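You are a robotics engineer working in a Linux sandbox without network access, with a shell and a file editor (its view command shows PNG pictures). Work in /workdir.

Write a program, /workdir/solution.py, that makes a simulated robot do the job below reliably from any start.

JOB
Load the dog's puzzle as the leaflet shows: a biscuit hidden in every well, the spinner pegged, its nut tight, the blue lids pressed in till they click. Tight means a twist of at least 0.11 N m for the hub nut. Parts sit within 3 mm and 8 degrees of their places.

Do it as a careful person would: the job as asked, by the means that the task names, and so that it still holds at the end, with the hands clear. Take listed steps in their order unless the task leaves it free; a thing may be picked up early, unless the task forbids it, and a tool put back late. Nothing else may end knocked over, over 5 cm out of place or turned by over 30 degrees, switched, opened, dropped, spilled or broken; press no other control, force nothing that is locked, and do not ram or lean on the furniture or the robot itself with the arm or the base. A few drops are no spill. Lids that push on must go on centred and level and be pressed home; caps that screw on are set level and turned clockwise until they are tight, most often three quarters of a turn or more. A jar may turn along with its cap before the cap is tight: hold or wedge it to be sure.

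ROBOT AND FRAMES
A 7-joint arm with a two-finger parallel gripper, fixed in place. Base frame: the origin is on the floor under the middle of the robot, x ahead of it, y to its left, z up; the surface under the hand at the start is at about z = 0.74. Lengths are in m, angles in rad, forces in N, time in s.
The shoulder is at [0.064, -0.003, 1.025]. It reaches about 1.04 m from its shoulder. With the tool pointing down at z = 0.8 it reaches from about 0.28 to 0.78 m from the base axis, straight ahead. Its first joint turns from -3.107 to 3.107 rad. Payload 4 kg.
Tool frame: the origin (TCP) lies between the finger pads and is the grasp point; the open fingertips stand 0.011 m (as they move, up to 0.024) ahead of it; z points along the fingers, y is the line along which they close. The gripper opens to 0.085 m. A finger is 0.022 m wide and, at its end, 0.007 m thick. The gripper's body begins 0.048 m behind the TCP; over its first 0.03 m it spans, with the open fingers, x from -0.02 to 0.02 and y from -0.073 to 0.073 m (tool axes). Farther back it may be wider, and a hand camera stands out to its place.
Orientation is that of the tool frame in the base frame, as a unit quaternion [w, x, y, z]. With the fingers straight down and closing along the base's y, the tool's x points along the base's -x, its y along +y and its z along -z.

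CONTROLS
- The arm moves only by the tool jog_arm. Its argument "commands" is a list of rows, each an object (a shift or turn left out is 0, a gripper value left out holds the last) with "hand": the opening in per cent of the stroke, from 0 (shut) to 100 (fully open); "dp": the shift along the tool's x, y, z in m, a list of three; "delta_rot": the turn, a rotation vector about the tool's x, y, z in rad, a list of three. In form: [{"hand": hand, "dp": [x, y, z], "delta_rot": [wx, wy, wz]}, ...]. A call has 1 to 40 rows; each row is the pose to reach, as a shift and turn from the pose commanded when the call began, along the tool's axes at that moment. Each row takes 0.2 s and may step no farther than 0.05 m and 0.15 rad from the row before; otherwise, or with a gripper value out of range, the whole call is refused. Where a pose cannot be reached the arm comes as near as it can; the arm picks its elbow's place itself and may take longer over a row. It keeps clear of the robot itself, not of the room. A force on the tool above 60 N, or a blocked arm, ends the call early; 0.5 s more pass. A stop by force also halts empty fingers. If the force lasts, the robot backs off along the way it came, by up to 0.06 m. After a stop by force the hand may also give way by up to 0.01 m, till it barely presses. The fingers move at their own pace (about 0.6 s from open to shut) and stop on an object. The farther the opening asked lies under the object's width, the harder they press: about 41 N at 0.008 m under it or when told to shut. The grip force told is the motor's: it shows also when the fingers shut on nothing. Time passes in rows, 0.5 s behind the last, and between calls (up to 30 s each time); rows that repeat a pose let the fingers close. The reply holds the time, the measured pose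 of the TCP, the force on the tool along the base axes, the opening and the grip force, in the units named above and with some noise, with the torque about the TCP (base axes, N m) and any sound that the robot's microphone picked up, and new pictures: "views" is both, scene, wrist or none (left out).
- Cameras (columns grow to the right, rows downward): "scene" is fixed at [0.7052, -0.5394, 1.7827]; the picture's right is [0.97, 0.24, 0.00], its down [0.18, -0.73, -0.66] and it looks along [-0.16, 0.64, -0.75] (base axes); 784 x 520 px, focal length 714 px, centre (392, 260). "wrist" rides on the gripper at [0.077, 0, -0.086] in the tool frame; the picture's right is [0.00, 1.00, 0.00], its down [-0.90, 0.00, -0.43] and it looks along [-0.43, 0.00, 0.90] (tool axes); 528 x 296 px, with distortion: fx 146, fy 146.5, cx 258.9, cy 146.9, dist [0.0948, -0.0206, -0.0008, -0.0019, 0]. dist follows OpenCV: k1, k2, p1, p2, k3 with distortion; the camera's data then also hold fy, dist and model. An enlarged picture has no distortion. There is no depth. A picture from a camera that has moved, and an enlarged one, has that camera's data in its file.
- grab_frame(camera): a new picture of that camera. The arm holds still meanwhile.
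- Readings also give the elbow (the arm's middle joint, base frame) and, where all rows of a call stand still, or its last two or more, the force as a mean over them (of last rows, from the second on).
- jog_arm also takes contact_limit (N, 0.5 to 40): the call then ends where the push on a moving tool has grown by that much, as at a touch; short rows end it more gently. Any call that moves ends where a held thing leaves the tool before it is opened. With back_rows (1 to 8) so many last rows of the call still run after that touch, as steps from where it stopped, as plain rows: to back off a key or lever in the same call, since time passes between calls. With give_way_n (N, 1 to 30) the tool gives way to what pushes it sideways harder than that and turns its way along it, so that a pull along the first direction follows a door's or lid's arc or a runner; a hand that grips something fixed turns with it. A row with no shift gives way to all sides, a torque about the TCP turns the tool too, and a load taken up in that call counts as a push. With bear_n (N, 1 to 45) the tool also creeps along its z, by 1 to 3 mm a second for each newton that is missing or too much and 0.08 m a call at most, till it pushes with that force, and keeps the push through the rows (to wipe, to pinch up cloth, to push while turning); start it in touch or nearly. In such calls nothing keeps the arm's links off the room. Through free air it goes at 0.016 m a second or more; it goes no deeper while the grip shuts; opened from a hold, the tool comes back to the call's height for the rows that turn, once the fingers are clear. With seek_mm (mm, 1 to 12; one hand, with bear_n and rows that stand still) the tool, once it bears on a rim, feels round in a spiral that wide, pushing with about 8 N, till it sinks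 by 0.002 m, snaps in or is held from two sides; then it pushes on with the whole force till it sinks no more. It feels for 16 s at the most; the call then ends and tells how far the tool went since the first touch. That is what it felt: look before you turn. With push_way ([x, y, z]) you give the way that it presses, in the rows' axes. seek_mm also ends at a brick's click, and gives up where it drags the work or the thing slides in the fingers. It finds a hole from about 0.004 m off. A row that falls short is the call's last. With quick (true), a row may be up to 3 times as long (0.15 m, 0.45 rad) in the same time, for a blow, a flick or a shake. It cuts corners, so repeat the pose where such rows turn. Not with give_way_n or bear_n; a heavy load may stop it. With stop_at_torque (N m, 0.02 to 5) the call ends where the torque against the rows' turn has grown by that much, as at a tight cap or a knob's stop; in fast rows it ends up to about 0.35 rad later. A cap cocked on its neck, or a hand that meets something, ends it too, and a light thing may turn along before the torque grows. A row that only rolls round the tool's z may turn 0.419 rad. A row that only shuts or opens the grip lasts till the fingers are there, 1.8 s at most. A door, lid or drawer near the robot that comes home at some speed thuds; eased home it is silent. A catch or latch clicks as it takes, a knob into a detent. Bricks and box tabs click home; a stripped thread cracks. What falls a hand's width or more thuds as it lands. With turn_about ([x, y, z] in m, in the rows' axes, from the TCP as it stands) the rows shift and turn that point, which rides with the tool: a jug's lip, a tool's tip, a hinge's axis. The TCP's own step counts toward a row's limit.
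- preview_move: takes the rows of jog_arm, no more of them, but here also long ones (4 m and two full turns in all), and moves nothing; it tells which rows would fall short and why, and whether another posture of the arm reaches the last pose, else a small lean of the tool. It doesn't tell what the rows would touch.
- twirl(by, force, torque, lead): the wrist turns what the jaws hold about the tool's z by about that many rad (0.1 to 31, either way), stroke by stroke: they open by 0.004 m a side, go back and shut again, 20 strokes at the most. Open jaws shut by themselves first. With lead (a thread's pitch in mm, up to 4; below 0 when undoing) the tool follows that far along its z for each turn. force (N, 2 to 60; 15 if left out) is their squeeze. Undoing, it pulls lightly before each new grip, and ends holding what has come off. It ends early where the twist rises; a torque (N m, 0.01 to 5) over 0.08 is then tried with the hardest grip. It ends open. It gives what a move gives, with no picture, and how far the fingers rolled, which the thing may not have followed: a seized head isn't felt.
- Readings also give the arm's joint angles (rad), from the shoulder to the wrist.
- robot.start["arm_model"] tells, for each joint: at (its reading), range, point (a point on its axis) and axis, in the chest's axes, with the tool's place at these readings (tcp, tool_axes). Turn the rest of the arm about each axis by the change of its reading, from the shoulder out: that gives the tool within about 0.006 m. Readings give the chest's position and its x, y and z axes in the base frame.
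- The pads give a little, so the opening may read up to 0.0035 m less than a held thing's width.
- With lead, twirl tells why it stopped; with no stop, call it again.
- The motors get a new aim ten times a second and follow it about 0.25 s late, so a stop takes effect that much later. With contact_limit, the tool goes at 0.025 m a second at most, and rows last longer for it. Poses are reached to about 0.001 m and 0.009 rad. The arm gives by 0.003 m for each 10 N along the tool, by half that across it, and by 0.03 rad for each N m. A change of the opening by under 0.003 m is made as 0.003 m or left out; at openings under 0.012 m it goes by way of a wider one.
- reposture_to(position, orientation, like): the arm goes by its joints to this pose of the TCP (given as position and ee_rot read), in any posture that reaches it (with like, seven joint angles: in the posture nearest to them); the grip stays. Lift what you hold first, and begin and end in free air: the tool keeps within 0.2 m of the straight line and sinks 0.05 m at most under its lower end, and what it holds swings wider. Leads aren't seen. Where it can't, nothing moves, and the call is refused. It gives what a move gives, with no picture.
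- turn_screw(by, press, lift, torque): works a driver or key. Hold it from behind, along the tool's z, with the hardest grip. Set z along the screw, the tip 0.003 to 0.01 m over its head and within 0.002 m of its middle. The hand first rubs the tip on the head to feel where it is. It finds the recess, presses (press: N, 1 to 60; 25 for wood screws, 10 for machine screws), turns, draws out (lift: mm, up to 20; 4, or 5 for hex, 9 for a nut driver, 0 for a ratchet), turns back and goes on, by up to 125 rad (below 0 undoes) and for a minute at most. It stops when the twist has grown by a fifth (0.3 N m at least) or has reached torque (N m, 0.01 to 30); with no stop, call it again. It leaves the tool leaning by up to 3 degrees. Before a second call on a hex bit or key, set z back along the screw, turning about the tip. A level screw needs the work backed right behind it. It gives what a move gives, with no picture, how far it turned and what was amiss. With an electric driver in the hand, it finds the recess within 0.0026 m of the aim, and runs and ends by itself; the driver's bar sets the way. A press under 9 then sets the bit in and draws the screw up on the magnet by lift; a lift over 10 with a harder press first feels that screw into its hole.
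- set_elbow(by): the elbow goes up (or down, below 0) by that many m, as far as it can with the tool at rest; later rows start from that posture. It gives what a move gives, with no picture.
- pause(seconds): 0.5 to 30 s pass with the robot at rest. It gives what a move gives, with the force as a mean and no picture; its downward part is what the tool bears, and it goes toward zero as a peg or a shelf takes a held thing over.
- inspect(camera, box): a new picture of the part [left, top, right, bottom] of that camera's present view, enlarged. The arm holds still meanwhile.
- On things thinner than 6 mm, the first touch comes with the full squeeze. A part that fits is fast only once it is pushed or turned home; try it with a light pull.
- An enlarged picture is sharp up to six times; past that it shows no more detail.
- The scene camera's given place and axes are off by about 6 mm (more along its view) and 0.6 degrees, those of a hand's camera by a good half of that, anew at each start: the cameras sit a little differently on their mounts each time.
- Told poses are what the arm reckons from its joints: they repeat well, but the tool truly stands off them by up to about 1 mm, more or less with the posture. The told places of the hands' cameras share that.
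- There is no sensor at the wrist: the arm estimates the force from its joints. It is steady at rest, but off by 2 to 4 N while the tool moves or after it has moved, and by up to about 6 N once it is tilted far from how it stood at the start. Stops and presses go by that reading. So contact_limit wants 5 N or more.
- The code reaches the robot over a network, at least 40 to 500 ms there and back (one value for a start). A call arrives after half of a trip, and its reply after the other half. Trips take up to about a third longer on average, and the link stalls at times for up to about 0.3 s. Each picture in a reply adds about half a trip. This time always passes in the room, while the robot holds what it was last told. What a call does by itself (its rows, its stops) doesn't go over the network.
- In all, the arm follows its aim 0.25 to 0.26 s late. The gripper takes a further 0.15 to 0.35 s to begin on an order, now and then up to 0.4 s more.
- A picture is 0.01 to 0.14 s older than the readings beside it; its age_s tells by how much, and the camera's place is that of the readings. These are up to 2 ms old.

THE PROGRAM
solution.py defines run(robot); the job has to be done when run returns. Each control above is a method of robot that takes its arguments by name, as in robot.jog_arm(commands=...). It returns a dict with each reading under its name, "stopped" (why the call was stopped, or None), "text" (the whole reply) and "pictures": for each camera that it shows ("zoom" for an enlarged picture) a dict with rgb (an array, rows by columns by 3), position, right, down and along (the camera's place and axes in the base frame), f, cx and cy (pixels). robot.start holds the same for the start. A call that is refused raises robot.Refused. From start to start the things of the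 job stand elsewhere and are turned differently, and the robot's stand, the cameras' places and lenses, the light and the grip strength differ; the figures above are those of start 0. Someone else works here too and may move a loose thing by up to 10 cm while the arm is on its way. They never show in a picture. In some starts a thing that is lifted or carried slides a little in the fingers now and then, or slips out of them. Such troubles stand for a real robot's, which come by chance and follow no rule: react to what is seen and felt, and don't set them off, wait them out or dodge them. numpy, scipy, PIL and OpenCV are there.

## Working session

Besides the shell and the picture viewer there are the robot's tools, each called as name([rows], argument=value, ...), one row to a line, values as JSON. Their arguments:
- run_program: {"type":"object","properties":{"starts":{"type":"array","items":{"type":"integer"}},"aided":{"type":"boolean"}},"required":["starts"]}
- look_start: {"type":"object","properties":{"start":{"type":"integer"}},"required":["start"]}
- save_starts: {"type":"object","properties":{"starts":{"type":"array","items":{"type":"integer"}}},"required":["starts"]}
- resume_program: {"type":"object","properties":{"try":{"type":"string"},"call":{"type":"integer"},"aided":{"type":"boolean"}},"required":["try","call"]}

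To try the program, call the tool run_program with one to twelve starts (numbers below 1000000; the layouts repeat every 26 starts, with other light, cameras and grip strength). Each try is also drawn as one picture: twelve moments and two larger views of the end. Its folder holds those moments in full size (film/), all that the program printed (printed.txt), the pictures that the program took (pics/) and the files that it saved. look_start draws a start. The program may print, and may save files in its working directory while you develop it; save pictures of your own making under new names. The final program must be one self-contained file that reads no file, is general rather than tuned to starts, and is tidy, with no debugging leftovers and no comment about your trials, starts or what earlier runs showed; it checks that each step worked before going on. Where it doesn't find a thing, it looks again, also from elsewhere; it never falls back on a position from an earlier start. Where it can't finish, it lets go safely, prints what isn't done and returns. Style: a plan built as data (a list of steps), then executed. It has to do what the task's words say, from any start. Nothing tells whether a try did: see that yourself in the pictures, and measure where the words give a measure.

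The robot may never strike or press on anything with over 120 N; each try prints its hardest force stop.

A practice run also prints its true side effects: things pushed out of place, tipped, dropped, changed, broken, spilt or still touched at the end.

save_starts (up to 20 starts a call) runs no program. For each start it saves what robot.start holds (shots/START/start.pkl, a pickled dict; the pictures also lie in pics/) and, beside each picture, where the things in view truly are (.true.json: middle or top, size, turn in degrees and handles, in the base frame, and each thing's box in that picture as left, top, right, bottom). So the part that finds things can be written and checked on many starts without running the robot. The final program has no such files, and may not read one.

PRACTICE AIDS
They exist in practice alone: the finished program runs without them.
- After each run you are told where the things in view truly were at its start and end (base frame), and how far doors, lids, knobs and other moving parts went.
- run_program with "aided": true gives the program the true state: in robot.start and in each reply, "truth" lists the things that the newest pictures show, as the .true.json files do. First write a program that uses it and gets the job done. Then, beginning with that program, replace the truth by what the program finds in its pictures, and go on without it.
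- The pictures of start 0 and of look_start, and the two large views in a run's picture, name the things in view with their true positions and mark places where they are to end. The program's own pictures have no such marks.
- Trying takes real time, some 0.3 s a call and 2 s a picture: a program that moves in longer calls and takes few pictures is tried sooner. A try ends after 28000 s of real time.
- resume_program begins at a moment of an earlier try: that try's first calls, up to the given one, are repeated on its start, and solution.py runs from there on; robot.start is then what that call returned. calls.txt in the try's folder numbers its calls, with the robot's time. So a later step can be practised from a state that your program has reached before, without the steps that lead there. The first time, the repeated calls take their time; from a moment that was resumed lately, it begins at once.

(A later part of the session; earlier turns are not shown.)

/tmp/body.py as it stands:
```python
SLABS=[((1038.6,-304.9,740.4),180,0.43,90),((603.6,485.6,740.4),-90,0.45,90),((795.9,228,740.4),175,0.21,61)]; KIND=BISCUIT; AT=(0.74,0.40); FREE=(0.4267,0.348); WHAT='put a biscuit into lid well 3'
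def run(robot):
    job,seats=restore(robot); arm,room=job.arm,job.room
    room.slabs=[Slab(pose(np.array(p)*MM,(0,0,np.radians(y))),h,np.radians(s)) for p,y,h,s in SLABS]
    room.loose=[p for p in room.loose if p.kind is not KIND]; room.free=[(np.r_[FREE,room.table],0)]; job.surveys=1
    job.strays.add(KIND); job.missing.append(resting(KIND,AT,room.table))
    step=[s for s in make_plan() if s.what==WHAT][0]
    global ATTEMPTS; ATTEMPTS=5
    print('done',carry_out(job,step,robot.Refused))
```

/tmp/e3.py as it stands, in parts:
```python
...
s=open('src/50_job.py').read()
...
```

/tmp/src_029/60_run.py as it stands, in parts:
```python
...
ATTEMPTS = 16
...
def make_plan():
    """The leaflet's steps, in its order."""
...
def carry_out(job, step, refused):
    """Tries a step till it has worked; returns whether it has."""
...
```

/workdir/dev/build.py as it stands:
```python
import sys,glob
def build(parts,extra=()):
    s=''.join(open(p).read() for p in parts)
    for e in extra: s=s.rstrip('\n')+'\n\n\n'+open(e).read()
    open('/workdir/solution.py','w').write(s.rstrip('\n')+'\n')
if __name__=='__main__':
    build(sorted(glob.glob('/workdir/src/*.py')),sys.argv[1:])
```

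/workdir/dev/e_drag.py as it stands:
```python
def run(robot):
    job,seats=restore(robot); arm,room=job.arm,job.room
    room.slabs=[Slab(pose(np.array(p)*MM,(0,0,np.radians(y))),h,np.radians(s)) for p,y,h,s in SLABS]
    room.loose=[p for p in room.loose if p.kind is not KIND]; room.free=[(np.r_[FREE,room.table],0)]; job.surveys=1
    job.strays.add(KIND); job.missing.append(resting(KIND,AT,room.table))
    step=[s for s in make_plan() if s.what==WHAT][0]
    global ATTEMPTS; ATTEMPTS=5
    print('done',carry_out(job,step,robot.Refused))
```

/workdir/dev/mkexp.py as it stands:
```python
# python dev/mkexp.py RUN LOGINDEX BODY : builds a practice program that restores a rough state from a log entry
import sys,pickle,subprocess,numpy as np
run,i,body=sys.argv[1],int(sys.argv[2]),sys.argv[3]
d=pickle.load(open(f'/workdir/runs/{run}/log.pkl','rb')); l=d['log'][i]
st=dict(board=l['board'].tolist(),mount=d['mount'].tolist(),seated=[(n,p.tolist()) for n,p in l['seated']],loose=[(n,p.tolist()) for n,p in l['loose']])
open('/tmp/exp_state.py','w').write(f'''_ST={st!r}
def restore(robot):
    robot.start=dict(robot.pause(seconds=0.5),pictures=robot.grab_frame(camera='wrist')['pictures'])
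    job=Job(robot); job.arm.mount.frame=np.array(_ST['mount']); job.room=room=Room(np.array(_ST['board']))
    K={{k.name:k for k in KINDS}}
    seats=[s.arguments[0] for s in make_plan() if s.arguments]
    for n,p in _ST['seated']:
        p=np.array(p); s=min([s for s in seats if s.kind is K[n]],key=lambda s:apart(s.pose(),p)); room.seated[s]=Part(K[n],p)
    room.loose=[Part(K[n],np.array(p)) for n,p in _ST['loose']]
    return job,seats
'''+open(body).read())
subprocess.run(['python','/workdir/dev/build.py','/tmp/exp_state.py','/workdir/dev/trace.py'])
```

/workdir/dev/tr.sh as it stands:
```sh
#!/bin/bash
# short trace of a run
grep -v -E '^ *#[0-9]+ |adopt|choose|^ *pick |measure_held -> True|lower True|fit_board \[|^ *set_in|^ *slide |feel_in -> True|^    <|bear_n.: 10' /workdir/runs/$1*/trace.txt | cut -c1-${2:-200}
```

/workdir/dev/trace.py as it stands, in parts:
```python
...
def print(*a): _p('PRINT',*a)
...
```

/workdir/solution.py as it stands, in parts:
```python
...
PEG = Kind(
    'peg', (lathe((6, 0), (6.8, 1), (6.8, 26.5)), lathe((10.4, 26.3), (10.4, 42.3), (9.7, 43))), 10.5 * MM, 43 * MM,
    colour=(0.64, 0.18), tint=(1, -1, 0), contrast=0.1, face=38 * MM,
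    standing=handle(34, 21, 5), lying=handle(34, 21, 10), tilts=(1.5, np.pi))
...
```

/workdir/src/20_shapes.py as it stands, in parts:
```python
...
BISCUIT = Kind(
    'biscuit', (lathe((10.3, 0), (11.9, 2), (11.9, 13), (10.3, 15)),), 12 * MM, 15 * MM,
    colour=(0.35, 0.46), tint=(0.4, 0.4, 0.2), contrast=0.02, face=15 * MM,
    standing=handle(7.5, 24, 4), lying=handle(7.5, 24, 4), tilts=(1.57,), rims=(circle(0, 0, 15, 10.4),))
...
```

```bash
cd /workdir; (cat <<'EOF'
SLABS=[((446.5,-608.6,740.1),139,0.23,61),((532.2,-269.9,740.1),-135,0.43,90)]; KIND=PEG; AT=(0.205,-0.5335); FREE=(0.0172,-0.5755); WHAT='peg the spinner'
EOF
cat dev/e_drag.py) > /tmp/body.py; python dev/mkexp.py 021_start11 69 /tmp/body.py; python -c "import ast;ast.parse(open('/workdir/solution.py').read())"
```

```text
(no output)
```

resume_program(try="021_start11", call=215, aided=true)

```text
start 11: the program ran to its end; ended at 581 s after 118 calls; force stops 0; side effects: none; picture: runs/030_start11/film.png
truly, at the start (base frame, m): dog puzzle board middle [0.254, -0.597, 0.774], turned -131.0 degrees; dog biscuit middle [0.307, -0.227, 0.747], turned -80.0 degrees; dog biscuit middle [0.311, -0.373, 0.747], turned -114.0 degrees; dog biscuit middle [0.43, -0.218, 0.747], turned -59.0 degrees; dog biscuit middle [0.232, -0.382, 0.747], turned 64.0 degrees; dog biscuit middle [0.527, -0.361, 0.752], turned -83.0 degrees; dog biscuit middle [0.162, -0.357, 0.747], turned -170.0 degrees; dog biscuit middle [0.279, -0.295, 0.751], turned 68.0 degrees; spinner lid middle [0.102, -0.788, 0.752], turned -154.0 degrees; lock peg middle [0.019, -0.575, 0.761], turned -72.0 degrees; square slider middle [-0.021, -0.615, 0.755], turned 148.0 degrees; square slider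 middle [0.041, -0.501, 0.755], turned 11.0 degrees; hub nut middle [0.179, -0.483, 0.748], turned -31.0 degrees; pop lid middle [0.121, -0.41, 0.755], turned 16.0 degrees; pop lid middle [-0.044, -0.68, 0.755], turned 46.0 degrees; pop lid middle [0.104, -0.557, 0.755], turned 80.0 degrees
truly, at the end (base frame, m): dog puzzle board middle [0.254, -0.597, 0.774], turned -131.0 degrees; dog biscuit middle [0.311, -0.373, 0.747], turned -114.0 degrees; dog biscuit middle [0.43, -0.218, 0.747], turned -59.0 degrees; dog biscuit middle [0.527, -0.361, 0.752], turned -83.0 degrees; dog biscuit middle [0.162, -0.357, 0.747], turned -170.0 degrees; dog biscuit middle [0.279, -0.295, 0.751], turned 68.0 degrees; spinner lid middle [0.302, -0.543, 0.787], turned -131.0 degrees; lock peg middle [0.274, -0.518, 0.779], turned 147.0 degrees; square slider middle [-0.021, -0.615, 0.755], turned 148.0 degrees; square slider middle [0.041, -0.501, 0.755], turned 11.0 degrees; hub nut middle [0.179, -0.482, 0.748], turned -30.0 degrees; pop lid middle [0.121, -0.41, 0.755], turned 16.0 degrees; pop lid middle [-0.044, -0.68, 0.755], turned 46.0 degrees; pop lid middle [0.104, -0.557, 0.755], turned 80.0 degrees; serving slate middle [0.41, -0.339, 0.743], turned -135.0 degrees; leaflet middle [0.518, -0.675, 0.873], turned -131.0 degrees
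PRINT peg the spinner: the peg was dragged away from where it could not be gripped
PRINT done True
```

```bash
cd /workdir; dev/tr.sh 030 220
```

```text
place peg@(-72, -38) t=350 call=2
  see_seated -> None 
    search_near <peg [ 205.  -533.5  740.1] [0. 0. 0.] 1.00> t=352 call=6
      search_board_top peg t=365 call=13
          <peg [ 210.1 -525.9  748.7] [-108.2   25.2  116.3] 0.88> true-est [ 1.1  1.5 -0.2] tilt 82
    drag_free <peg [ 210.1 -524.7  747.7] [-106.    23.1  119.8] 0.85> t=396 call=29
      ! 34 jog_arm {'bear_n': 6} F [4.1, -2.2, 4.3] gap 0.0   
      lose <peg [ 210.1 -524.7  747.7] [-106.    23.1  119.8] 0.85> was dragged away from where it could not be gripped
PRINT peg the spinner: the peg was dragged away from where it could not be gripped
recover t=414 call=34
line_up spinner@(-72, 0) t=418 call=35
  see_seated -> <spinner [-71.9   0.4   0.4] [ 0.  -0.3 -0.1] 0.93> true-est [1.2 0.8 0.3] tilt 0
place peg@(-72, -38) t=421 call=39
  see_seated -> None 
    search_near <peg [ 210.1 -524.7  747.7] [-106.    23.1  119.8] 0.85> t=424 call=43
      search_board_top peg t=436 call=49
          <peg [ 185.2 -552.2  747.7] [-72.   62.7  77. ] 0.78> true-est [0.8 1.  0.9] tilt 85
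  held [-22.7   6.9  40.8] [-12.4 -50.   -2. ] gap 0.0208 lean 0.6
  set_down t=489 call=75
    measure_held -> False [-21.7   8.5  54.4] [-12.3 -38.3  -0.7] 0.72 true-est [-3.2  6.4  6.3] tilt 84
    REFUSED reposture_to it found no way there; nothing moved
  held [-0.7  0.2 53.5] [   0.2   -0.  -110.2] gap 0.0208 lean 0.01
      peck [0. 0.] [-72.2 -37.5   5.5] [  0.1   0.1 169.9] F [ 0.6 -2.4 -1.9]
  see_seated -> <peg [-71.7 -37.2 -15. ] [-0.3 -0.1 -0. ] 1.00> true-est [ 1.4  1.1 -1.4] tilt 0
PRINT done True
real 229
```

```bash
cd /workdir; cat > dev/e_flat.py <<'EOF'
def run(robot):
    job,seats=restore(robot); arm,room=job.arm,job.room
    job.surveys=1; job.strays.add(BISCUIT)
    step=[s for s in make_plan() if s.what==WHAT][0]
    room.seated={s:p for s,p in room.seated.items() if not (s.kind is BISCUIT and s.spot==step.arguments[0].spot)}
    global ATTEMPTS; ATTEMPTS=6
    print('done',carry_out(job,step,robot.Refused))
EOF
(echo "WHAT='put a biscuit into spinner well 2'"; cat dev/e_flat.py) > /tmp/body.py; python dev/mkexp.py 021_start4 34 /tmp/body.py
```

```text
(no output)
```

resume_program(try="021_start4", call=91, aided=true)

```text
start 4: the program ran to its end; ended at 259 s after 44 calls; force stops 0; side effects: none; picture: runs/031_start4/film.png
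truly, at the start (base frame, m): dog puzzle board middle [0.591, 0.298, 0.774], turned -46.0 degrees; dog biscuit middle [0.644, 0.413, 0.747], turned 78.0 degrees; dog biscuit middle [0.202, 0.416, 0.747], turned -165.0 degrees; dog biscuit middle [0.419, 0.394, 0.752], turned -24.0 degrees; dog biscuit middle [0.406, 0.287, 0.747], turned 126.0 degrees; dog biscuit middle [0.316, 0.508, 0.747], turned -165.0 degrees; dog biscuit middle [0.515, 0.547, 0.747], turned 167.0 degrees; dog biscuit middle [0.295, 0.297, 0.747], turned -101.0 degrees; spinner lid middle [0.814, 0.16, 0.752], turned 142.0 degrees; lock peg middle [0.582, 0.031, 0.761], turned -24.0 degrees; square slider middle [0.701, 0.087, 0.755], turned -80.0 degrees; square slider middle [0.589, 0.109, 0.755], turned -40.0 degrees; hub nut middle [0.483, 0.129, 0.748], turned 111.0 degrees; pop lid middle [0.356, 0.267, 0.755], turned 50.0 degrees; pop lid middle [0.435, 0.164, 0.755], turned -48.0 degrees; pop lid middle [0.538, 0.157, 0.755], turned 156.0 degrees
truly, at the end (base frame, m): dog puzzle board middle [0.587, 0.301, 0.774], turned -46.0 degrees; dog biscuit middle [0.644, 0.413, 0.747], turned 78.0 degrees; dog biscuit middle [0.202, 0.416, 0.747], turned -165.0 degrees; dog biscuit middle [0.419, 0.394, 0.752], turned -24.0 degrees; dog biscuit middle [0.514, 0.378, 0.764], turned 78.0 degrees; dog biscuit middle [0.316, 0.508, 0.747], turned -165.0 degrees; dog biscuit middle [0.515, 0.547, 0.747], turned 167.0 degrees; dog biscuit middle [0.56, 0.327, 0.766], turned -131.0 degrees; spinner lid middle [0.814, 0.16, 0.752], turned 142.0 degrees; lock peg middle [0.582, 0.031, 0.761], turned -24.0 degrees; square slider middle [0.701, 0.087, 0.755], turned -80.0 degrees; square slider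 middle [0.589, 0.109, 0.755], turned -40.0 degrees; hub nut middle [0.483, 0.129, 0.748], turned 111.0 degrees; pop lid middle [0.356, 0.267, 0.755], turned 50.0 degrees; pop lid middle [0.435, 0.164, 0.755], turned -48.0 degrees; pop lid middle [0.538, 0.157, 0.755], turned 156.0 degrees
cuit stood on edge in the well
PRINT put a biscuit into spinner well 2: a biscuit stood on edge in the well
PRINT put a biscuit into spinner well 2: a biscuit stood on edge in the well
PRINT done True
```

```bash
cd /workdir; dev/tr.sh 031 220; (echo "WHAT='put a biscuit into lid well 1'"; cat dev/e_flat.py) > /tmp/body.py; python dev/mkexp.py 021_start8 178 /tmp/body.py
```

```text
place biscuit@(-37, 0) t=178 call=2
  see_seated -> None 
  lay_flat biscuit@(-37, 0) t=181 call=6
PRINT put a biscuit into spinner well 2: a biscuit stood on edge in the well
recover t=200 call=13
place biscuit@(-37, 0) t=202 call=14
  see_seated -> None 
  lay_flat biscuit@(-37, 0) t=209 call=20
    ! 26 jog_arm {'contact_limit': 14} F [-1.2, -1.2, 0.5] gap 0.0  [S] stopped in row 13: touch
PRINT put a biscuit into spinner well 2: a biscuit stood on edge in the well
recover t=226 call=26
place biscuit@(-37, 0) t=228 call=27
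  see_seated -> None 
  lay_flat biscuit@(-37, 0) t=236 call=33
PRINT put a biscuit into spinner well 2: a biscuit stood on edge in the well
recover t=252 call=39
place biscuit@(-37, 0) t=255 call=40
  see_seated -> <biscuit [-37.5  -0.1 -16.5] [-0. -0. -0.] 0.97> true-est [-0.5 -1.3  1.7] tilt 14
PRINT done True
real 76
```

resume_program(try="021_start8", call=643, aided=true)

```text
start 8: the program ran to its end; ended at 1545 s after 40 calls; force stops 0; side effects: none; picture: runs/032_start8/film.png
truly, at the start (base frame, m): dog puzzle board middle [0.461, 0.363, 0.774], turned -41.0 degrees; dog biscuit middle [0.375, 0.577, 0.747], turned 46.0 degrees; dog biscuit middle [0.264, 0.321, 0.747], turned -166.0 degrees; dog biscuit middle [0.21, 0.342, 0.747], turned 73.0 degrees; dog biscuit middle [0.046, 0.47, 0.747], turned 56.0 degrees; dog biscuit middle [0.256, 0.443, 0.752], turned -177.0 degrees; dog biscuit middle [0.238, 0.649, 0.747], turned 13.0 degrees; dog biscuit middle [0.188, 0.405, 0.753], turned -149.0 degrees; spinner lid middle [0.711, 0.203, 0.752], turned -135.0 degrees; lock peg middle [0.5, 0.092, 0.761], turned 138.0 degrees; square slider middle [0.559, 0.069, 0.755], turned 130.0 degrees; square slider middle [0.538, -0.009, 0.755], turned 36.0 degrees; hub nut middle [0.339, 0.166, 0.748], turned -150.0 degrees; pop lid middle [0.266, 0.242, 0.755], turned -125.0 degrees; pop lid middle [0.419, 0.218, 0.755], turned -51.0 degrees; pop lid middle [0.451, 0.141, 0.755], turned -142.0 degrees
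truly, at the end (base frame, m): dog puzzle board middle [0.461, 0.363, 0.774], turned -40.0 degrees; dog biscuit middle [0.451, 0.322, 0.756], turned -160.0 degrees; dog biscuit middle [0.566, 0.326, 0.756], turned 73.0 degrees; dog biscuit middle [0.256, 0.443, 0.752], turned -177.0 degrees; dog biscuit middle [0.188, 0.405, 0.753], turned -149.0 degrees; spinner lid middle [0.406, 0.41, 0.787], turned -39.0 degrees; lock peg middle [0.382, 0.381, 0.779], turned -81.0 degrees; square slider middle [0.506, 0.378, 0.782], turned 49.0 degrees; square slider middle [0.538, -0.009, 0.755], turned 36.0 degrees; hub nut middle [0.406, 0.41, 0.808], turned -108.0 degrees; pop lid middle [0.258, 0.249, 0.756], turned -122.0 degrees; pop lid middle [0.419, 0.218, 0.755], turned -51.0 degrees; pop lid middle [0.451, 0.141, 0.755], turned -142.0 degrees; serving slate middle [0.233, 0.516, 0.743], turned -45.0 degrees; leaflet middle [0.613, 0.574, 0.873], turned -50.0 degrees; green jar lid middle [0.636, -0.042, 0.754], turned 45.0 degrees
1: a biscuit stood on edge in the well
PRINT put a biscuit into lid well 1: a biscuit stood on edge in the well
PRINT put a biscuit into lid well 1: a biscuit stood on edge in the well
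PRINT done True
```

```bash
cd /workdir; dev/tr.sh 032 220
```

```text
place biscuit@(18, -40) t=1465 call=2
  see_seated -> None 
  lay_flat biscuit@(18, -40) t=1468 call=6
    ! 13 jog_arm {'contact_limit': 14} F [-1.3, -1.7, 0.2] gap 0.0  [S] stopped in row 13: touch
PRINT put a biscuit into lid well 1: a biscuit stood on edge in the well
recover t=1487 call=13
place biscuit@(18, -40) t=1490 call=14
  see_seated -> None 
  lay_flat biscuit@(18, -40) t=1494 call=18
    ! 24 jog_arm {'contact_limit': 14} F [-3.3, -1.0, 1.1] gap 0.0  [S] stopped in row 10: touch
PRINT put a biscuit into lid well 1: a biscuit stood on edge in the well
recover t=1511 call=24
place biscuit@(18, -40) t=1514 call=25
  see_seated -> None 
  lay_flat biscuit@(18, -40) t=1519 call=29
PRINT put a biscuit into lid well 1: a biscuit stood on edge in the well
recover t=1536 call=35
place biscuit@(18, -40) t=1539 call=36
  see_seated -> <biscuit [ 19.2 -38.5 -24.5] [-0.1  0.1  0. ] 1.00> true-est [ 0.  1. -1.] tilt 180
PRINT done True
real 88
```

```bash
cd /workdir; python dev/build.py dev/trace.py; python -c "import ast;ast.parse(open('/workdir/solution.py').read())"; df -h /workdir | tail -1; du -sh runs
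```

```text
/dev/vda        252G  4.7G   77G   6% /
3.1G	runs
```

run_program(starts=[10,14,15,16,17,18,19,20,21,22,23,24], aided=true)

```text
start 10: the program ran to its end; ended at 1164 s after 596 calls; force stops 0; side effects: none; picture: runs/033_start10/film.png
truly, at the start (base frame, m): dog puzzle board middle [0.504, 0.271, 0.774], turned -43.0 degrees; dog biscuit middle [0.36, 0.391, 0.752], turned -139.0 degrees; dog biscuit middle [0.239, 0.51, 0.747], turned -161.0 degrees; dog biscuit middle [0.251, 0.279, 0.747], turned 31.0 degrees; dog biscuit middle [0.483, 0.511, 0.747], turned -55.0 degrees; dog biscuit middle [0.37, 0.583, 0.747], turned -46.0 degrees; dog biscuit middle [0.401, 0.459, 0.753], turned -39.0 degrees; dog biscuit middle [0.149, 0.395, 0.747], turned -163.0 degrees; spinner lid middle [0.783, 0.164, 0.752], turned -7.0 degrees; lock peg middle [0.581, -0.042, 0.761], turned -6.0 degrees; square slider middle [0.41, 0.162, 0.755], turned -126.0 degrees; square slider middle [0.677, -0.033, 0.755], turned -140.0 degrees; hub nut middle [0.467, 0.056, 0.748], turned -140.0 degrees; pop lid middle [0.634, 0.133, 0.755], turned 26.0 degrees; pop lid middle [0.342, 0.205, 0.755], turned -56.0 degrees; pop lid middle [0.595, 0.056, 0.755], turned -87.0 degrees
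truly, at the end (base frame, m): dog puzzle board middle [0.503, 0.272, 0.774], turned -43.0 degrees; spinner lid middle [0.45, 0.321, 0.787], turned -43.0 degrees; lock peg middle [0.424, 0.293, 0.779], turned 22.0 degrees; square slider middle [0.548, 0.284, 0.782], turned -133.0 degrees; square slider middle [0.608, 0.23, 0.782], turned -133.0 degrees; hub nut middle [0.45, 0.321, 0.808], turned -109.0 degrees; pop lid middle [0.489, 0.23, 0.782], turned 43.0 degrees; pop lid middle [0.523, 0.198, 0.782], turned -90.0 degrees; pop lid middle [0.558, 0.166, 0.782], turned -92.0 degrees; serving slate middle [0.304, 0.445, 0.743], turned -45.0 degrees
PRINT The puzzle is loaded.

start 14: the program ran to its end; ended at 927 s after 471 calls; force stops 0; side effects: none; picture: runs/033_start14/film.png
truly, at the start (base frame, m): dog puzzle board middle [0.595, 0.348, 0.774], turned -45.0 degrees; dog biscuit middle [0.193, 0.504, 0.747], turned 87.0 degrees; dog biscuit middle [0.422, 0.542, 0.753], turned -163.0 degrees; dog biscuit middle [0.262, 0.537, 0.747], turned 111.0 degrees; dog biscuit middle [0.452, 0.642, 0.747], turned 20.0 degrees; dog biscuit middle [0.411, 0.163, 0.747], turned 117.0 degrees; dog biscuit middle [0.477, 0.498, 0.747], turned -113.0 degrees; dog biscuit middle [0.197, 0.412, 0.747], turned 116.0 degrees; spinner lid middle [0.756, 0.167, 0.752], turned -31.0 degrees; lock peg middle [0.694, 0.061, 0.761], turned 12.0 degrees; square slider middle [0.605, -0.023, 0.755], turned 62.0 degrees; square slider middle [0.74, 0.026, 0.755], turned 93.0 degrees; hub nut middle [0.556, 0.182, 0.748], turned -102.0 degrees; pop lid middle [0.623, 0.106, 0.755], turned -110.0 degrees; pop lid middle [0.28, 0.334, 0.755], turned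 104.0 degrees; pop lid middle [0.665, 0.006, 0.755], turned -31.0 degrees
truly, at the end (base frame, m): dog puzzle board middle [0.595, 0.349, 0.774], turned -45.0 degrees; spinner lid middle [0.545, 0.4, 0.787], turned -46.0 degrees; lock peg middle [0.518, 0.374, 0.779], turned 51.0 degrees; square slider middle [0.698, 0.302, 0.782], turned 135.0 degrees; square slider middle [0.642, 0.359, 0.782], turned 135.0 degrees; hub nut middle [0.545, 0.4, 0.808], turned -83.0 degrees; pop lid middle [0.579, 0.308, 0.782], turned -86.0 degrees; pop lid middle [0.645, 0.241, 0.782], turned 49.0 degrees; pop lid middle [0.612, 0.274, 0.782], turned -26.0 degrees; serving slate middle [0.361, 0.513, 0.743], turned -36.0 degrees; leaflet middle [0.769, 0.52, 0.873], turned -45.0 degrees
PRINT The puzzle is loaded.

start 15: the program ran to its end; ended at 948 s after 474 calls; force stops 0; side effects: none; picture: runs/033_start15/film.png
truly, at the start (base frame, m): dog puzzle board middle [0.496, 0.377, 0.774], turned -46.0 degrees; dog biscuit middle [0.3, 0.435, 0.747], turned 131.0 degrees; dog biscuit middle [0.285, 0.562, 0.753], turned -32.0 degrees; dog biscuit middle [0.211, 0.307, 0.747], turned -122.0 degrees; dog biscuit middle [0.28, 0.227, 0.747], turned 148.0 degrees; dog biscuit middle [0.093, 0.536, 0.747], turned 158.0 degrees; dog biscuit middle [0.357, 0.625, 0.747], turned 147.0 degrees; dog biscuit middle [0.123, 0.418, 0.747], turned -116.0 degrees; spinner lid middle [0.704, 0.196, 0.752], turned -123.0 degrees; lock peg middle [0.577, 0.174, 0.761], turned -96.0 degrees; square slider middle [0.533, 0.115, 0.755], turned -58.0 degrees; square slider middle [0.301, 0.305, 0.755], turned 144.0 degrees; hub nut middle [0.402, 0.284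, 0.748], turned -106.0 degrees; pop lid middle [0.435, 0.082, 0.755], turned 15.0 degrees; pop lid middle [0.474, 0.205, 0.755], turned 65.0 degrees; pop lid middle [0.62, 0.059, 0.755], turned 33.0 degrees
truly, at the end (base frame, m): dog puzzle board middle [0.496, 0.377, 0.774], turned -46.0 degrees; spinner lid middle [0.447, 0.43, 0.787], turned -47.0 degrees; lock peg middle [0.419, 0.403, 0.779], turned -73.0 degrees; square slider middle [0.543, 0.387, 0.782], turned -46.0 degrees; square slider middle [0.598, 0.329, 0.782], turned 134.0 degrees; hub nut middle [0.447, 0.429, 0.808], turned -90.0 degrees; pop lid middle [0.545, 0.268, 0.782], turned 10.0 degrees; pop lid middle [0.512, 0.302, 0.782], turned 39.0 degrees; pop lid middle [0.48, 0.337, 0.782], turned 66.0 degrees; leaflet middle [0.596, 0.59, 0.873], turned -41.0 degrees; serving slate middle [0.24, 0.512, 0.743], turned -43.0 degrees
PRINT The puzzle is loaded.

start 16: the program ran to its end; ended at 974 s after 448 calls; force stops 0; side effects: none; picture: runs/033_start16/film.png
truly, at the start (base frame, m): dog puzzle board middle [0.534, 0.32, 0.774], turned 131.0 degrees; dog biscuit middle [0.491, 0.179, 0.747], turned 145.0 degrees; dog biscuit middle [0.34, 0.348, 0.747], turned -23.0 degrees; dog biscuit middle [0.429, 0.242, 0.747], turned -103.0 degrees; dog biscuit middle [0.22, 0.497, 0.747], turned -4.0 degrees; dog biscuit middle [0.183, 0.352, 0.747], turned -77.0 degrees; dog biscuit middle [0.142, 0.385, 0.747], turned -32.0 degrees; dog biscuit middle [0.373, 0.527, 0.753], turned 145.0 degrees; spinner lid middle [0.74, 0.146, 0.752], turned -22.0 degrees; lock peg middle [0.308, 0.289, 0.761], turned -39.0 degrees; square slider middle [0.656, 0.03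, 0.755], turned 167.0 degrees; square slider middle [0.613, -0.079, 0.755], turned -71.0 degrees; hub nut middle [0.607, 0.106, 0.748], turned 33.0 degrees; pop lid middle [0.35, 0.244, 0.755], turned 45.0 degrees; pop lid middle [0.32, 0.188, 0.755], turned 73.0 degrees; pop lid middle [0.521, 0.102, 0.755], turned -87.0 degrees
truly, at the end (base frame, m): dog puzzle board middle [0.534, 0.32, 0.774], turned 131.0 degrees; spinner lid middle [0.581, 0.266, 0.787], turned 131.0 degrees; lock peg middle [0.61, 0.291, 0.779], turned -68.0 degrees; square slider middle [0.488, 0.313, 0.782], turned -139.0 degrees; square slider middle [0.435, 0.373, 0.782], turned -48.0 degrees; hub nut middle [0.581, 0.266, 0.808], turned 53.0 degrees; pop lid middle [0.552, 0.36, 0.782], turned 36.0 degrees; pop lid middle [0.49, 0.431, 0.782], turned 74.0 degrees; pop lid middle [0.521, 0.396, 0.782], turned -59.0 degrees; serving slate middle [0.304, 0.445, 0.743], turned -45.0 degrees; leaflet middle [0.708, 0.481, 0.873], turned -39.0 degrees
PRINT The puzzle is loaded.

start 17: the program ran to its end; ended at 882 s after 441 calls; force stops 2, the hardest at 152 N; side effects: pressed on the robot itself with the arm or base; picture: runs/033_start17/film.png
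truly, at the start (base frame, m): dog puzzle board middle [0.516, 0.375, 0.774], turned -45.0 degrees; dog biscuit middle [0.399, 0.17, 0.747], turned -6.0 degrees; dog biscuit middle [0.264, 0.608, 0.753], turned 116.0 degrees; dog biscuit middle [0.308, 0.636, 0.753], turned 9.0 degrees; dog biscuit middle [0.306, 0.277, 0.747], turned 57.0 degrees; dog biscuit middle [0.313, 0.504, 0.753], turned 129.0 degrees; dog biscuit middle [0.375, 0.51, 0.747], turned 61.0 degrees; dog biscuit middle [0.459, 0.574, 0.747], turned -8.0 degrees; spinner lid middle [0.738, 0.242, 0.752], turned 144.0 degrees; lock peg middle [0.488, 0.218, 0.761], turned 79.0 degrees; square slider middle [0.533, 0.185, 0.755], turned 140.0 degrees; square slider middle [0.632, 0.068, 0.755], turned -6.0 degrees; hub nut middle [0.552, 0.123, 0.748], turned 115.0 degrees; pop lid middle [0.383, 0.286, 0.755], turned 123.0 degrees; pop lid middle [0.319, 0.361, 0.755], turned 18.0 degrees; pop lid middle [0.657, 0.135, 0.755], turned 139.0 degrees
truly, at the end (base frame, m): dog puzzle board middle [0.516, 0.375, 0.774], turned -45.0 degrees; dog biscuit middle [0.264, 0.608, 0.753], turned 116.0 degrees; dog biscuit middle [0.5, 0.335, 0.756], turned 47.0 degrees; dog biscuit middle [0.534, 0.302, 0.756], turned 94.0 degrees; spinner lid middle [0.465, 0.427, 0.787], turned -44.0 degrees; lock peg middle [0.438, 0.4, 0.779], turned 95.0 degrees; square slider middle [0.562, 0.386, 0.782], turned 134.0 degrees; square slider middle [0.618, 0.33, 0.782], turned 45.0 degrees; hub nut middle [0.465, 0.426, 0.808], turned -162.0 degrees; pop lid middle [0.383, 0.286, 0.755], turned 123.0 degrees; pop lid middle [0.319, 0.361, 0.755], turned 18.0 degrees; pop lid middle [0.657, 0.135, 0.755],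 turned 139.0 degrees; serving slate middle [0.259, 0.535, 0.743], turned -47.0 degrees
thing outside); the commanded pose is now the mea
PRINT Not done: put a biscuit into lid well 3; press blue lid 1 in; press blue lid 2 in; press blue lid 3 in; check again: peg the spinner; check agai

start 18: the program ran to its end; ended at 920 s after 482 calls; force stops 0; side effects: none; picture: runs/033_start18/film.png
truly, at the start (base frame, m): dog puzzle board middle [0.557, 0.357, 0.774], turned 145.0 degrees; dog biscuit middle [0.307, 0.365, 0.753], turned -128.0 degrees; dog biscuit middle [0.375, 0.453, 0.753], turned 165.0 degrees; dog biscuit middle [0.31, 0.504, 0.753], turned 159.0 degrees; dog biscuit middle [0.278, 0.541, 0.747], turned 161.0 degrees; dog biscuit middle [0.361, 0.231, 0.747], turned -127.0 degrees; dog biscuit middle [0.409, 0.25, 0.747], turned 38.0 degrees; dog biscuit middle [0.278, 0.33, 0.747], turned 72.0 degrees; spinner lid middle [0.699, 0.156, 0.752], turned 147.0 degrees; lock peg middle [0.621, 0.095, 0.761], turned -56.0 degrees; square slider middle [0.728, 0.007, 0.755], turned -43.0 degrees; square slider middle [0.577, 0.05, 0.755], turned -88.0 degrees; hub nut middle [0.674, -0.038, 0.748], turned -128.0 degrees; pop lid middle [0.346, 0.295, 0.755], turned 32.0 degrees; pop lid middle [0.451, 0.209, 0.755], turned 73.0 degrees; pop lid middle [0.557, 0.145, 0.755], turned -85.0 degrees
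truly, at the end (base frame, m): dog puzzle board middle [0.557, 0.357, 0.774], turned 145.0 degrees; spinner lid middle [0.616, 0.316, 0.787], turned 145.0 degrees; lock peg middle [0.638, 0.346, 0.779], turned -21.0 degrees; square slider middle [0.449, 0.385, 0.782], turned -35.0 degrees; square slider middle [0.514, 0.339, 0.782], turned -35.0 degrees; hub nut middle [0.616, 0.316, 0.808], turned -94.0 degrees; pop lid middle [0.527, 0.427, 0.782], turned -3.0 degrees; pop lid middle [0.566, 0.4, 0.782], turned 79.0 degrees; pop lid middle [0.489, 0.454, 0.782], turned -50.0 degrees; serving slate middle [0.339, 0.481, 0.743], turned -45.0 degrees; leaflet middle [0.732, 0.51, 0.873], turned -49.0 degrees
PRINT put a biscuit into track well 1: the biscuit is not where it was seen
PRINT The puzzle is loaded.

start 19: the program ran to its end; ended at 1180 s after 559 calls; force stops 0; side effects: none; picture: runs/033_start19/film.png
truly, at the start (base frame, m): dog puzzle board middle [0.621, 0.38, 0.774], turned -49.0 degrees; dog biscuit middle [0.407, 0.26, 0.747], turned -51.0 degrees; dog biscuit middle [0.488, 0.275, 0.747], turned 63.0 degrees; dog biscuit middle [0.52, 0.543, 0.747], turned 91.0 degrees; dog biscuit middle [0.46, 0.708, 0.747], turned -76.0 degrees; dog biscuit middle [0.314, 0.561, 0.753], turned 80.0 degrees; dog biscuit middle [0.376, 0.406, 0.747], turned -146.0 degrees; dog biscuit middle [0.402, 0.465, 0.751], turned 118.0 degrees; spinner lid middle [0.874, 0.256, 0.752], turned 50.0 degrees; lock peg middle [0.825, 0.157, 0.761], turned -47.0 degrees; square slider middle [0.513, 0.169, 0.755], turned 6.0 degrees; square slider middle [0.686, 0.013, 0.755], turned -113.0 degrees; hub nut middle [0.669, 0.093, 0.748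], turned -47.0 degrees; pop lid middle [0.241, 0.425, 0.755], turned -44.0 degrees; pop lid middle [0.581, 0.207, 0.755], turned -48.0 degrees; pop lid middle [0.407, 0.346, 0.755], turned 125.0 degrees
truly, at the end (base frame, m): dog puzzle board middle [0.621, 0.38, 0.774], turned -49.0 degrees; spinner lid middle [0.574, 0.434, 0.787], turned -49.0 degrees; lock peg middle [0.546, 0.41, 0.779], turned -15.0 degrees; square slider middle [0.718, 0.328, 0.782], turned 41.0 degrees; square slider middle [0.668, 0.386, 0.782], turned -49.0 degrees; hub nut middle [0.574, 0.434, 0.808], turned -16.0 degrees; pop lid middle [0.634, 0.305, 0.782], turned -112.0 degrees; pop lid middle [0.664, 0.269, 0.782], turned -67.0 degrees; pop lid middle [0.603, 0.34, 0.782], turned 106.0 degrees; serving slate middle [0.36, 0.523, 0.743], turned -45.0 degrees
PRINT put the spinner on its stud: the spinner does not go in
PRINT The puzzle is loaded.

start 20: the program ran to its end; ended at 929 s after 485 calls; force stops 0; side effects: none; picture: runs/033_start20/film.png
truly, at the start (base frame, m): dog puzzle board middle [0.658, -0.137, 0.774], turned -88.0 degrees; dog biscuit middle [0.741, 0.101, 0.747], turned -22.0 degrees; dog biscuit middle [0.686, 0.119, 0.753], turned -85.0 degrees; dog biscuit middle [0.51, 0.19, 0.747], turned -28.0 degrees; dog biscuit middle [0.462, -0.062, 0.747], turned 168.0 degrees; dog biscuit middle [0.484, 0.003, 0.747], turned 102.0 degrees; dog biscuit middle [0.42, 0.042, 0.747], turned -60.0 degrees; dog biscuit middle [0.765, 0.043, 0.747], turned 118.0 degrees; spinner lid middle [0.685, -0.444, 0.752], turned -62.0 degrees; lock peg middle [0.433, -0.4, 0.761], turned -138.0 degrees; square slider middle [0.537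, -0.323, 0.755], turned -85.0 degrees; square slider middle [0.44, -0.497, 0.755], turned 159.0 degrees; hub nut middle [0.557, -0.493, 0.748], turned 66.0 degrees; pop lid middle [0.41, -0.272, 0.755], turned 68.0 degrees; pop lid middle [0.468, -0.187, 0.755], turned 41.0 degrees; pop lid middle [0.512, -0.416, 0.755], turned 168.0 degrees
truly, at the end (base frame, m): dog puzzle board middle [0.658, -0.137, 0.774], turned -88.0 degrees; spinner lid middle [0.655, -0.065, 0.787], turned -88.0 degrees; lock peg middle [0.618, -0.066, 0.779], turned -106.0 degrees; square slider middle [0.701, -0.24, 0.782], turned -88.0 degrees; square slider middle [0.699, -0.161, 0.782], turned -179.0 degrees; hub nut middle [0.655, -0.065, 0.808], turned 124.0 degrees; pop lid middle [0.618, -0.156, 0.782], turned 90.0 degrees; pop lid middle [0.62, -0.203, 0.782], turned 34.0 degrees; pop lid middle [0.622, -0.25, 0.782], turned 170.0 degrees; serving slate middle [0.58, 0.1, 0.743], turned -90.0 degrees; leaflet middle [0.905, -0.191, 0.873], turned -92.0 degrees
PRINT put a biscuit into track well 1: the biscuit is not where it was seen
PRINT The puzzle is loaded.

start 21: the program ran to its end; ended at 1056 s after 595 calls; force stops 0; side effects: none; picture: runs/033_start21/film.png
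truly, at the start (base frame, m): dog puzzle board middle [0.634, -0.081, 0.774], turned -94.0 degrees; dog biscuit middle [0.811, 0.208, 0.747], turned -4.0 degrees; dog biscuit middle [0.5, 0.122, 0.753], turned -153.0 degrees; dog biscuit middle [0.462, 0.18, 0.753], turned 138.0 degrees; dog biscuit middle [0.398, -0.163, 0.747], turned -153.0 degrees; dog biscuit middle [0.507, -0.043, 0.747], turned -23.0 degrees; dog biscuit middle [0.483, 0.238, 0.747], turned -9.0 degrees; dog biscuit middle [0.652, 0.222, 0.753], turned 55.0 degrees; spinner lid middle [0.567, -0.333, 0.752], turned 71.0 degrees; lock peg middle [0.552, -0.454, 0.761], turned 46.0 degrees; square slider middle [0.457, -0.217, 0.755], turned 58.0 degrees; square slider middle [0.684, -0.397, 0.755], turned -58.0 degrees; hub nut middle [0.454, -0.385, 0.748], turned 77.0 degrees; pop lid middle [0.485, -0.123, 0.755], turned -174.0 degrees; pop lid middle [0.68, -0.308, 0.755], turned -107.0 degrees; pop lid middle [0.407, 0.085, 0.755], turned -28.0 degrees
truly, at the end (base frame, m): dog puzzle board middle [0.635, -0.081, 0.774], turned -94.0 degrees; spinner lid middle [0.639, -0.009, 0.787], turned -94.0 degrees; lock peg middle [0.602, -0.007, 0.779], turned 95.0 degrees; square slider middle [0.668, -0.187, 0.782], turned 86.0 degrees; square slider middle [0.672, -0.109, 0.782], turned -4.0 degrees; hub nut middle [0.639, -0.009, 0.808], turned 122.0 degrees; pop lid middle [0.588, -0.19, 0.782], turned 157.0 degrees; pop lid middle [0.591, -0.143, 0.782], turned -120.0 degrees; pop lid middle [0.594, -0.097, 0.782], turned -53.0 degrees; serving slate middle [0.574, 0.16, 0.743], turned -80.0 degrees
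PRINT put a biscuit into spinner well 1: the biscuit is not where it was seen
PRINT The puzzle is loaded.

start 22: the program ran to its end; ended at 1055 s after 520 calls; force stops 0; side effects: none; picture: runs/033_start22/film.png
truly, at the start (base frame, m): dog puzzle board middle [0.615, 0.245, 0.774], turned -46.0 degrees; dog biscuit middle [0.374, 0.529, 0.747], turned 72.0 degrees; dog biscuit middle [0.434, 0.168, 0.747], turned 109.0 degrees; dog biscuit middle [0.479, 0.54, 0.747], turned 99.0 degrees; dog biscuit middle [0.348, 0.19, 0.747], turned 132.0 degrees; dog biscuit middle [0.455, 0.341, 0.747], turned 74.0 degrees; dog biscuit middle [0.338, 0.364, 0.753], turned 93.0 degrees; dog biscuit middle [0.502, 0.051, 0.747], turned -99.0 degrees; spinner lid middle [0.806, 0.076, 0.752], turned -6.0 degrees; lock peg middle [0.701, 0.018, 0.761], turned 138.0 degrees; square slider middle [0.671, -0.065, 0.755], turned 136.0 degrees; square slider middle [0.769, -0.064, 0.755], turned 179.0 degrees; hub nut middle [0.569, 0.056, 0.748], turned 46.0 degrees; pop lid middle [0.618, 0.022, 0.755], turned -145.0 degrees; pop lid middle [0.431, 0.065, 0.755], turned -179.0 degrees; pop lid middle [0.405, 0.249, 0.755], turned -140.0 degrees
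truly, at the end (base frame, m): dog puzzle board middle [0.615, 0.245, 0.774], turned -46.0 degrees; spinner lid middle [0.565, 0.297, 0.787], turned -45.0 degrees; lock peg middle [0.538, 0.27, 0.779], turned 161.0 degrees; square slider middle [0.662, 0.256, 0.782], turned 134.0 degrees; square slider middle [0.718, 0.198, 0.782], turned -136.0 degrees; hub nut middle [0.565, 0.297, 0.808], turned 69.0 degrees; pop lid middle [0.665, 0.137, 0.782], turned -141.0 degrees; pop lid middle [0.599, 0.204, 0.782], turned -173.0 degrees; pop lid middle [0.632, 0.171, 0.782], turned -175.0 degrees; serving slate middle [0.337, 0.347, 0.743], turned -46.0 degrees; leaflet middle [0.809, 0.396, 0.873], turned -39.0 degrees
PRINT press blue lid 1 in: the blue lid is not where it was seen
PRINT The puzzle is loaded.

start 23: the program ran to its end; ended at 1034 s after 554 calls; force stops 0; side effects: none; picture: runs/033_start23/film.png
truly, at the start (base frame, m): dog puzzle board middle [0.55, 0.442, 0.774], turned -38.0 degrees; dog biscuit middle [0.19, 0.474, 0.747], turned 32.0 degrees; dog biscuit middle [0.383, 0.264, 0.747], turned -90.0 degrees; dog biscuit middle [0.319, 0.415, 0.747], turned -96.0 degrees; dog biscuit middle [0.413, 0.584, 0.753], turned -117.0 degrees; dog biscuit middle [0.485, 0.657, 0.747], turned -35.0 degrees; dog biscuit middle [0.247, 0.496, 0.753], turned -60.0 degrees; dog biscuit middle [0.289, 0.474, 0.753], turned -49.0 degrees; spinner lid middle [0.71, 0.261, 0.752], turned -35.0 degrees; lock peg middle [0.539, 0.221, 0.761], turned 28.0 degrees; square slider middle [0.419, 0.335, 0.755], turned 172.0 degrees; square slider middle [0.475, 0.252, 0.755], turned -165.0 degrees; hub nut middle [0.686, 0.091,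 0.748], turned -70.0 degrees; pop lid middle [0.265, 0.39, 0.755], turned 59.0 degrees; pop lid middle [0.384, 0.401, 0.755], turned -125.0 degrees; pop lid middle [0.813, 0.198, 0.755], turned 77.0 degrees
truly, at the end (base frame, m): dog puzzle board middle [0.55, 0.442, 0.774], turned -38.0 degrees; spinner lid middle [0.492, 0.486, 0.787], turned -37.0 degrees; lock peg middle [0.469, 0.456, 0.779], turned 62.0 degrees; square slider middle [0.593, 0.458, 0.782], turned 143.0 degrees; square slider middle [0.657, 0.41, 0.782], turned -127.0 degrees; hub nut middle [0.493, 0.486, 0.808], turned -23.0 degrees; pop lid middle [0.577, 0.37, 0.782], turned 11.0 degrees; pop lid middle [0.539, 0.399, 0.782], turned -132.0 degrees; pop lid middle [0.614, 0.342, 0.782], turned 84.0 degrees; serving slate middle [0.34, 0.551, 0.743], turned -44.0 degrees
PRINT The puzzle is loaded.

start 24: the program ran to its end; ended at 1175 s after 631 calls; force stops 0; side effects: none; picture: runs/033_start24/film.png
truly, at the start (base frame, m): dog puzzle board middle [0.534, 0.404, 0.774], turned -39.0 degrees; dog biscuit middle [0.434, 0.566, 0.749], turned 147.0 degrees; dog biscuit middle [0.381, 0.612, 0.751], turned 89.0 degrees; dog biscuit middle [0.24, 0.47, 0.753], turned -74.0 degrees; dog biscuit middle [0.356, 0.544, 0.753], turned 76.0 degrees; dog biscuit middle [0.202, 0.549, 0.747], turned 71.0 degrees; dog biscuit middle [0.138, 0.475, 0.747], turned 76.0 degrees; dog biscuit middle [0.272, 0.438, 0.753], turned 142.0 degrees; spinner lid middle [0.7, 0.228, 0.752], turned -87.0 degrees; lock peg middle [0.704, 0.046, 0.761], turned 45.0 degrees; square slider middle [0.598, 0.148, 0.755], turned -55.0 degrees; square slider middle [0.662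, 0.009, 0.755], turned 133.0 degrees; hub nut middle [0.449, 0.202, 0.748], turned -67.0 degrees; pop lid middle [0.29, 0.328, 0.755], turned 77.0 degrees; pop lid middle [0.352, 0.259, 0.755], turned 42.0 degrees; pop lid middle [0.542, 0.191, 0.755], turned 6.0 degrees
truly, at the end (base frame, m): dog puzzle board middle [0.534, 0.404, 0.774], turned -39.0 degrees; spinner lid middle [0.478, 0.449, 0.787], turned -39.0 degrees; lock peg middle [0.454, 0.419, 0.779], turned 107.0 degrees; square slider middle [0.579, 0.42, 0.782], turned -39.0 degrees; square slider middle [0.64, 0.369, 0.782], turned 141.0 degrees; hub nut middle [0.478, 0.449, 0.808], turned -47.0 degrees; pop lid middle [0.56, 0.332, 0.782], turned 27.0 degrees; pop lid middle [0.596, 0.303, 0.782], turned 13.0 degrees; pop lid middle [0.523, 0.361, 0.782], turned 26.0 degrees; serving slate middle [0.304, 0.516, 0.743], turned -45.0 degrees; leaflet middle [0.676, 0.601, 0.873], turned -48.0 degrees
PRINT cover track well 2 with a slider: no slider is to be seen
PRINT The puzzle is loaded.
```

```bash
cd /workdir; dev/tr.sh 033_start17 330 | tail -50; tail -30 runs/033_start17/calls.txt | cut -c1-330
```

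```text
recover t=860 call=429
place biscuit@(112, -40) t=860 call=429
    ! 430 reposture_to {} F [-2.6, 1.3, 0.4] gap 0.036  [S] the forearm leant on something, up to 58 N | hardest press of base, trunk or arm so far: 321 N | stops so far: 4, the hardest at 152 N | stopped: the arm was blocked (forearm on something outside); the commanded pose is now the measured one
PRINT put a biscuit into lid well 3: the arm stopped on its way: the arm was blocked (forearm on something outside); the commanded pose is now the measured one
recover t=862 call=430
place biscuit@(112, -40) t=862 call=430
    ! 431 reposture_to {} F [-1.7, 1.8, 0.8] gap 0.036  [S] the forearm leant on something, up to 62 N | hardest press of base, trunk or arm so far: 321 N | stops so far: 5, the hardest at 152 N | stopped: the arm was blocked (forearm on something outside); the commanded pose is now the measured one
PRINT put a biscuit into lid well 3: the arm stopped on its way: the arm was blocked (forearm on something outside); the commanded pose is now the measured one
recover t=864 call=431
place biscuit@(112, -40) t=864 call=431
    ! 432 reposture_to {} F [-1.2, 2.4, 1.5] gap 0.036  [S] the forearm leant on something, up to 58 N | hardest press of base, trunk or arm so far: 321 N | stops so far: 6, the hardest at 152 N | stopped: the arm was blocked (forearm on something outside); the commanded pose is now the measured one
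PRINT put a biscuit into lid well 3: the arm stopped on its way: the arm was blocked (forearm on something outside); the commanded pose is now the measured one
recover t=866 call=432
place biscuit@(112, -40) t=866 call=432
    ! 433 reposture_to {} F [-1.1, 0.6, 0.3] gap 0.036  [S] the forearm leant on something, up to 59 N | hardest press of base, trunk or arm so far: 321 N | stops so far: 7, the hardest at 152 N | stopped: the arm was blocked (forearm on something outside); the commanded pose is now the measured one
PRINT put a biscuit into lid well 3: the arm stopped on its way: the arm was blocked (forearm on something outside); the commanded pose is now the measured one
recover t=868 call=433
place biscuit@(112, -40) t=868 call=433
    ! 434 reposture_to {} F [-1.6, 1.1, -0.6] gap 0.036  [S] the forearm leant on something, up to 64 N | hardest press of base, trunk or arm so far: 321 N | stops so far: 8, the hardest at 152 N | stopped: the arm was blocked (forearm on something outside); the commanded pose is now the measured one
PRINT put a biscuit into lid well 3: the arm stopped on its way: the arm was blocked (forearm on something outside); the commanded pose is now the measured one
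recover t=870 call=434
place biscuit@(112, -40) t=870 call=434
    ! 435 reposture_to {} F [-0.5, 0.4, 0.7] gap 0.036  [S] the forearm leant on something, up to 50 N | hardest press of base, trunk or arm so far: 321 N | stops so far: 9, the hardest at 152 N | stopped: the arm was blocked (forearm on something outside); the commanded pose is now the measured one
PRINT put a biscuit into lid well 3: the arm stopped on its way: the arm was blocked (forearm on something outside); the commanded pose is now the measured one
recover t=872 call=435
place biscuit@(112, -40) t=872 call=435
    ! 436 reposture_to {} F [1.2, 0.6, 0.5] gap 0.036  [S] the forearm leant on something, up to 64 N | hardest press of base, trunk or arm so far: 321 N | stops so far: 10, the hardest at 152 N | stopped: the arm was blocked (forearm on something outside); the commanded pose is now the measured one
PRINT put a biscuit into lid well 3: the arm stopped on its way: the arm was blocked (forearm on something outside); the commanded pose is now the measured one
recover t=874 call=436
place biscuit@(112, -40) t=874 call=436
    ! 437 reposture_to {} F [-1.2, 0.3, 0.1] gap 0.036  [S] the forearm leant on something, up to 22 N | hardest press of base, trunk or arm so far: 321 N | stops so far: 11, the hardest at 152 N | stopped: the arm was blocked; the commanded pose is now the measured one
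PRINT put a biscuit into lid well 3: the arm stopped on its way: the arm was blocked; the commanded pose is now the measured one
recover t=876 call=437
place biscuit@(112, -40) t=876 call=437
    ! 438 reposture_to {} F [-2.3, -0.6, 1.2] gap 0.036  [S] the forearm leant on something, up to 59 N | hardest press of base, trunk or arm so far: 321 N | stops so far: 12, the hardest at 152 N | stopped: the arm was blocked (forearm on something outside); the commanded pose is now the measured one
PRINT put a biscuit into lid well 3: the arm stopped on its way: the arm was blocked (forearm on something outside); the commanded pose is now the measured one
recover t=877 call=438
place biscuit@(112, -40) t=877 call=438
    ! 439 reposture_to {} F [-0.7, 1.5, 0.4] gap 0.036  [S] the forearm leant on something, up to 60 N | hardest press of base, trunk or arm so far: 321 N | stops so far: 13, the hardest at 152 N | stopped: the arm was blocked (forearm on something outside); the commanded pose is now the measured one
PRINT put a biscuit into lid well 3: the arm stopped on its way: the arm was blocked (forearm on something outside); the commanded pose is now the measured one
recover t=879 call=439
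place biscuit@(112, -40) t=879 call=439
    ! 440 reposture_to {} F [-1.3, 1.4, 1.0] gap 0.036  [S] the forearm leant on something, up to 54 N | hardest press of base, trunk or arm so far: 321 N | stops so far: 14, the hardest at 152 N | stopped: the arm was blocked (forearm on something outside); the commanded pose is now the measured one
PRINT put a biscuit into lid well 3: the arm stopped on its way: the arm was blocked (forearm on something outside); the commanded pose is now the measured one
recover t=880 call=440
give_up t=880 call=440
  stand_back t=880 call=440
    ! 441 reposture_to {} F [-1.8, 0.7, -0.8] gap 0.036  [S] the forearm leant on something, up to 83 N | hardest press of base, trunk or arm so far: 321 N | stops so far: 15, the hardest at 152 N | stopped: the arm was blocked (forearm on something outside); the commanded pose is now the measured one
PRINT Not done: put a biscuit into lid well 3; press blue lid 1 in; press blue lid 2 in; press blue lid 3 in; check again: peg the spinner; check again: cover track well 1 with a slider; check again: cover track well 2 with a slider; take the hand away
real 925
406 802.7 s inspect
407 804.7 s jog_arm
408 807.9 s jog_arm
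409 817.8 s jog_arm
410 819.2 s jog_arm
411 820.9 s jog_arm
412 830.3 s reposture_to
413 831.3 s pause
414 831.4 s inspect
415 832.6 s jog_arm
416 841.2 s jog_arm
417 849.1 s jog_arm
418 850.2 s pause
419 850.2 s inspect
420 853.3 s jog_arm
421 855.3 s reposture_to
422 857.8 s reposture_to
423 859.9 s reposture_to
424 862.4 s reposture_to
425 864.1 s reposture_to
426 866.5 s reposture_to
427 868.2 s reposture_to
428 870.5 s reposture_to
429 872.1 s reposture_to
430 874.4 s reposture_to
431 875.9 s reposture_to
432 877.4 s reposture_to
433 878.9 s reposture_to
434 880.4 s reposture_to
435 882.3 s reposture_to
```

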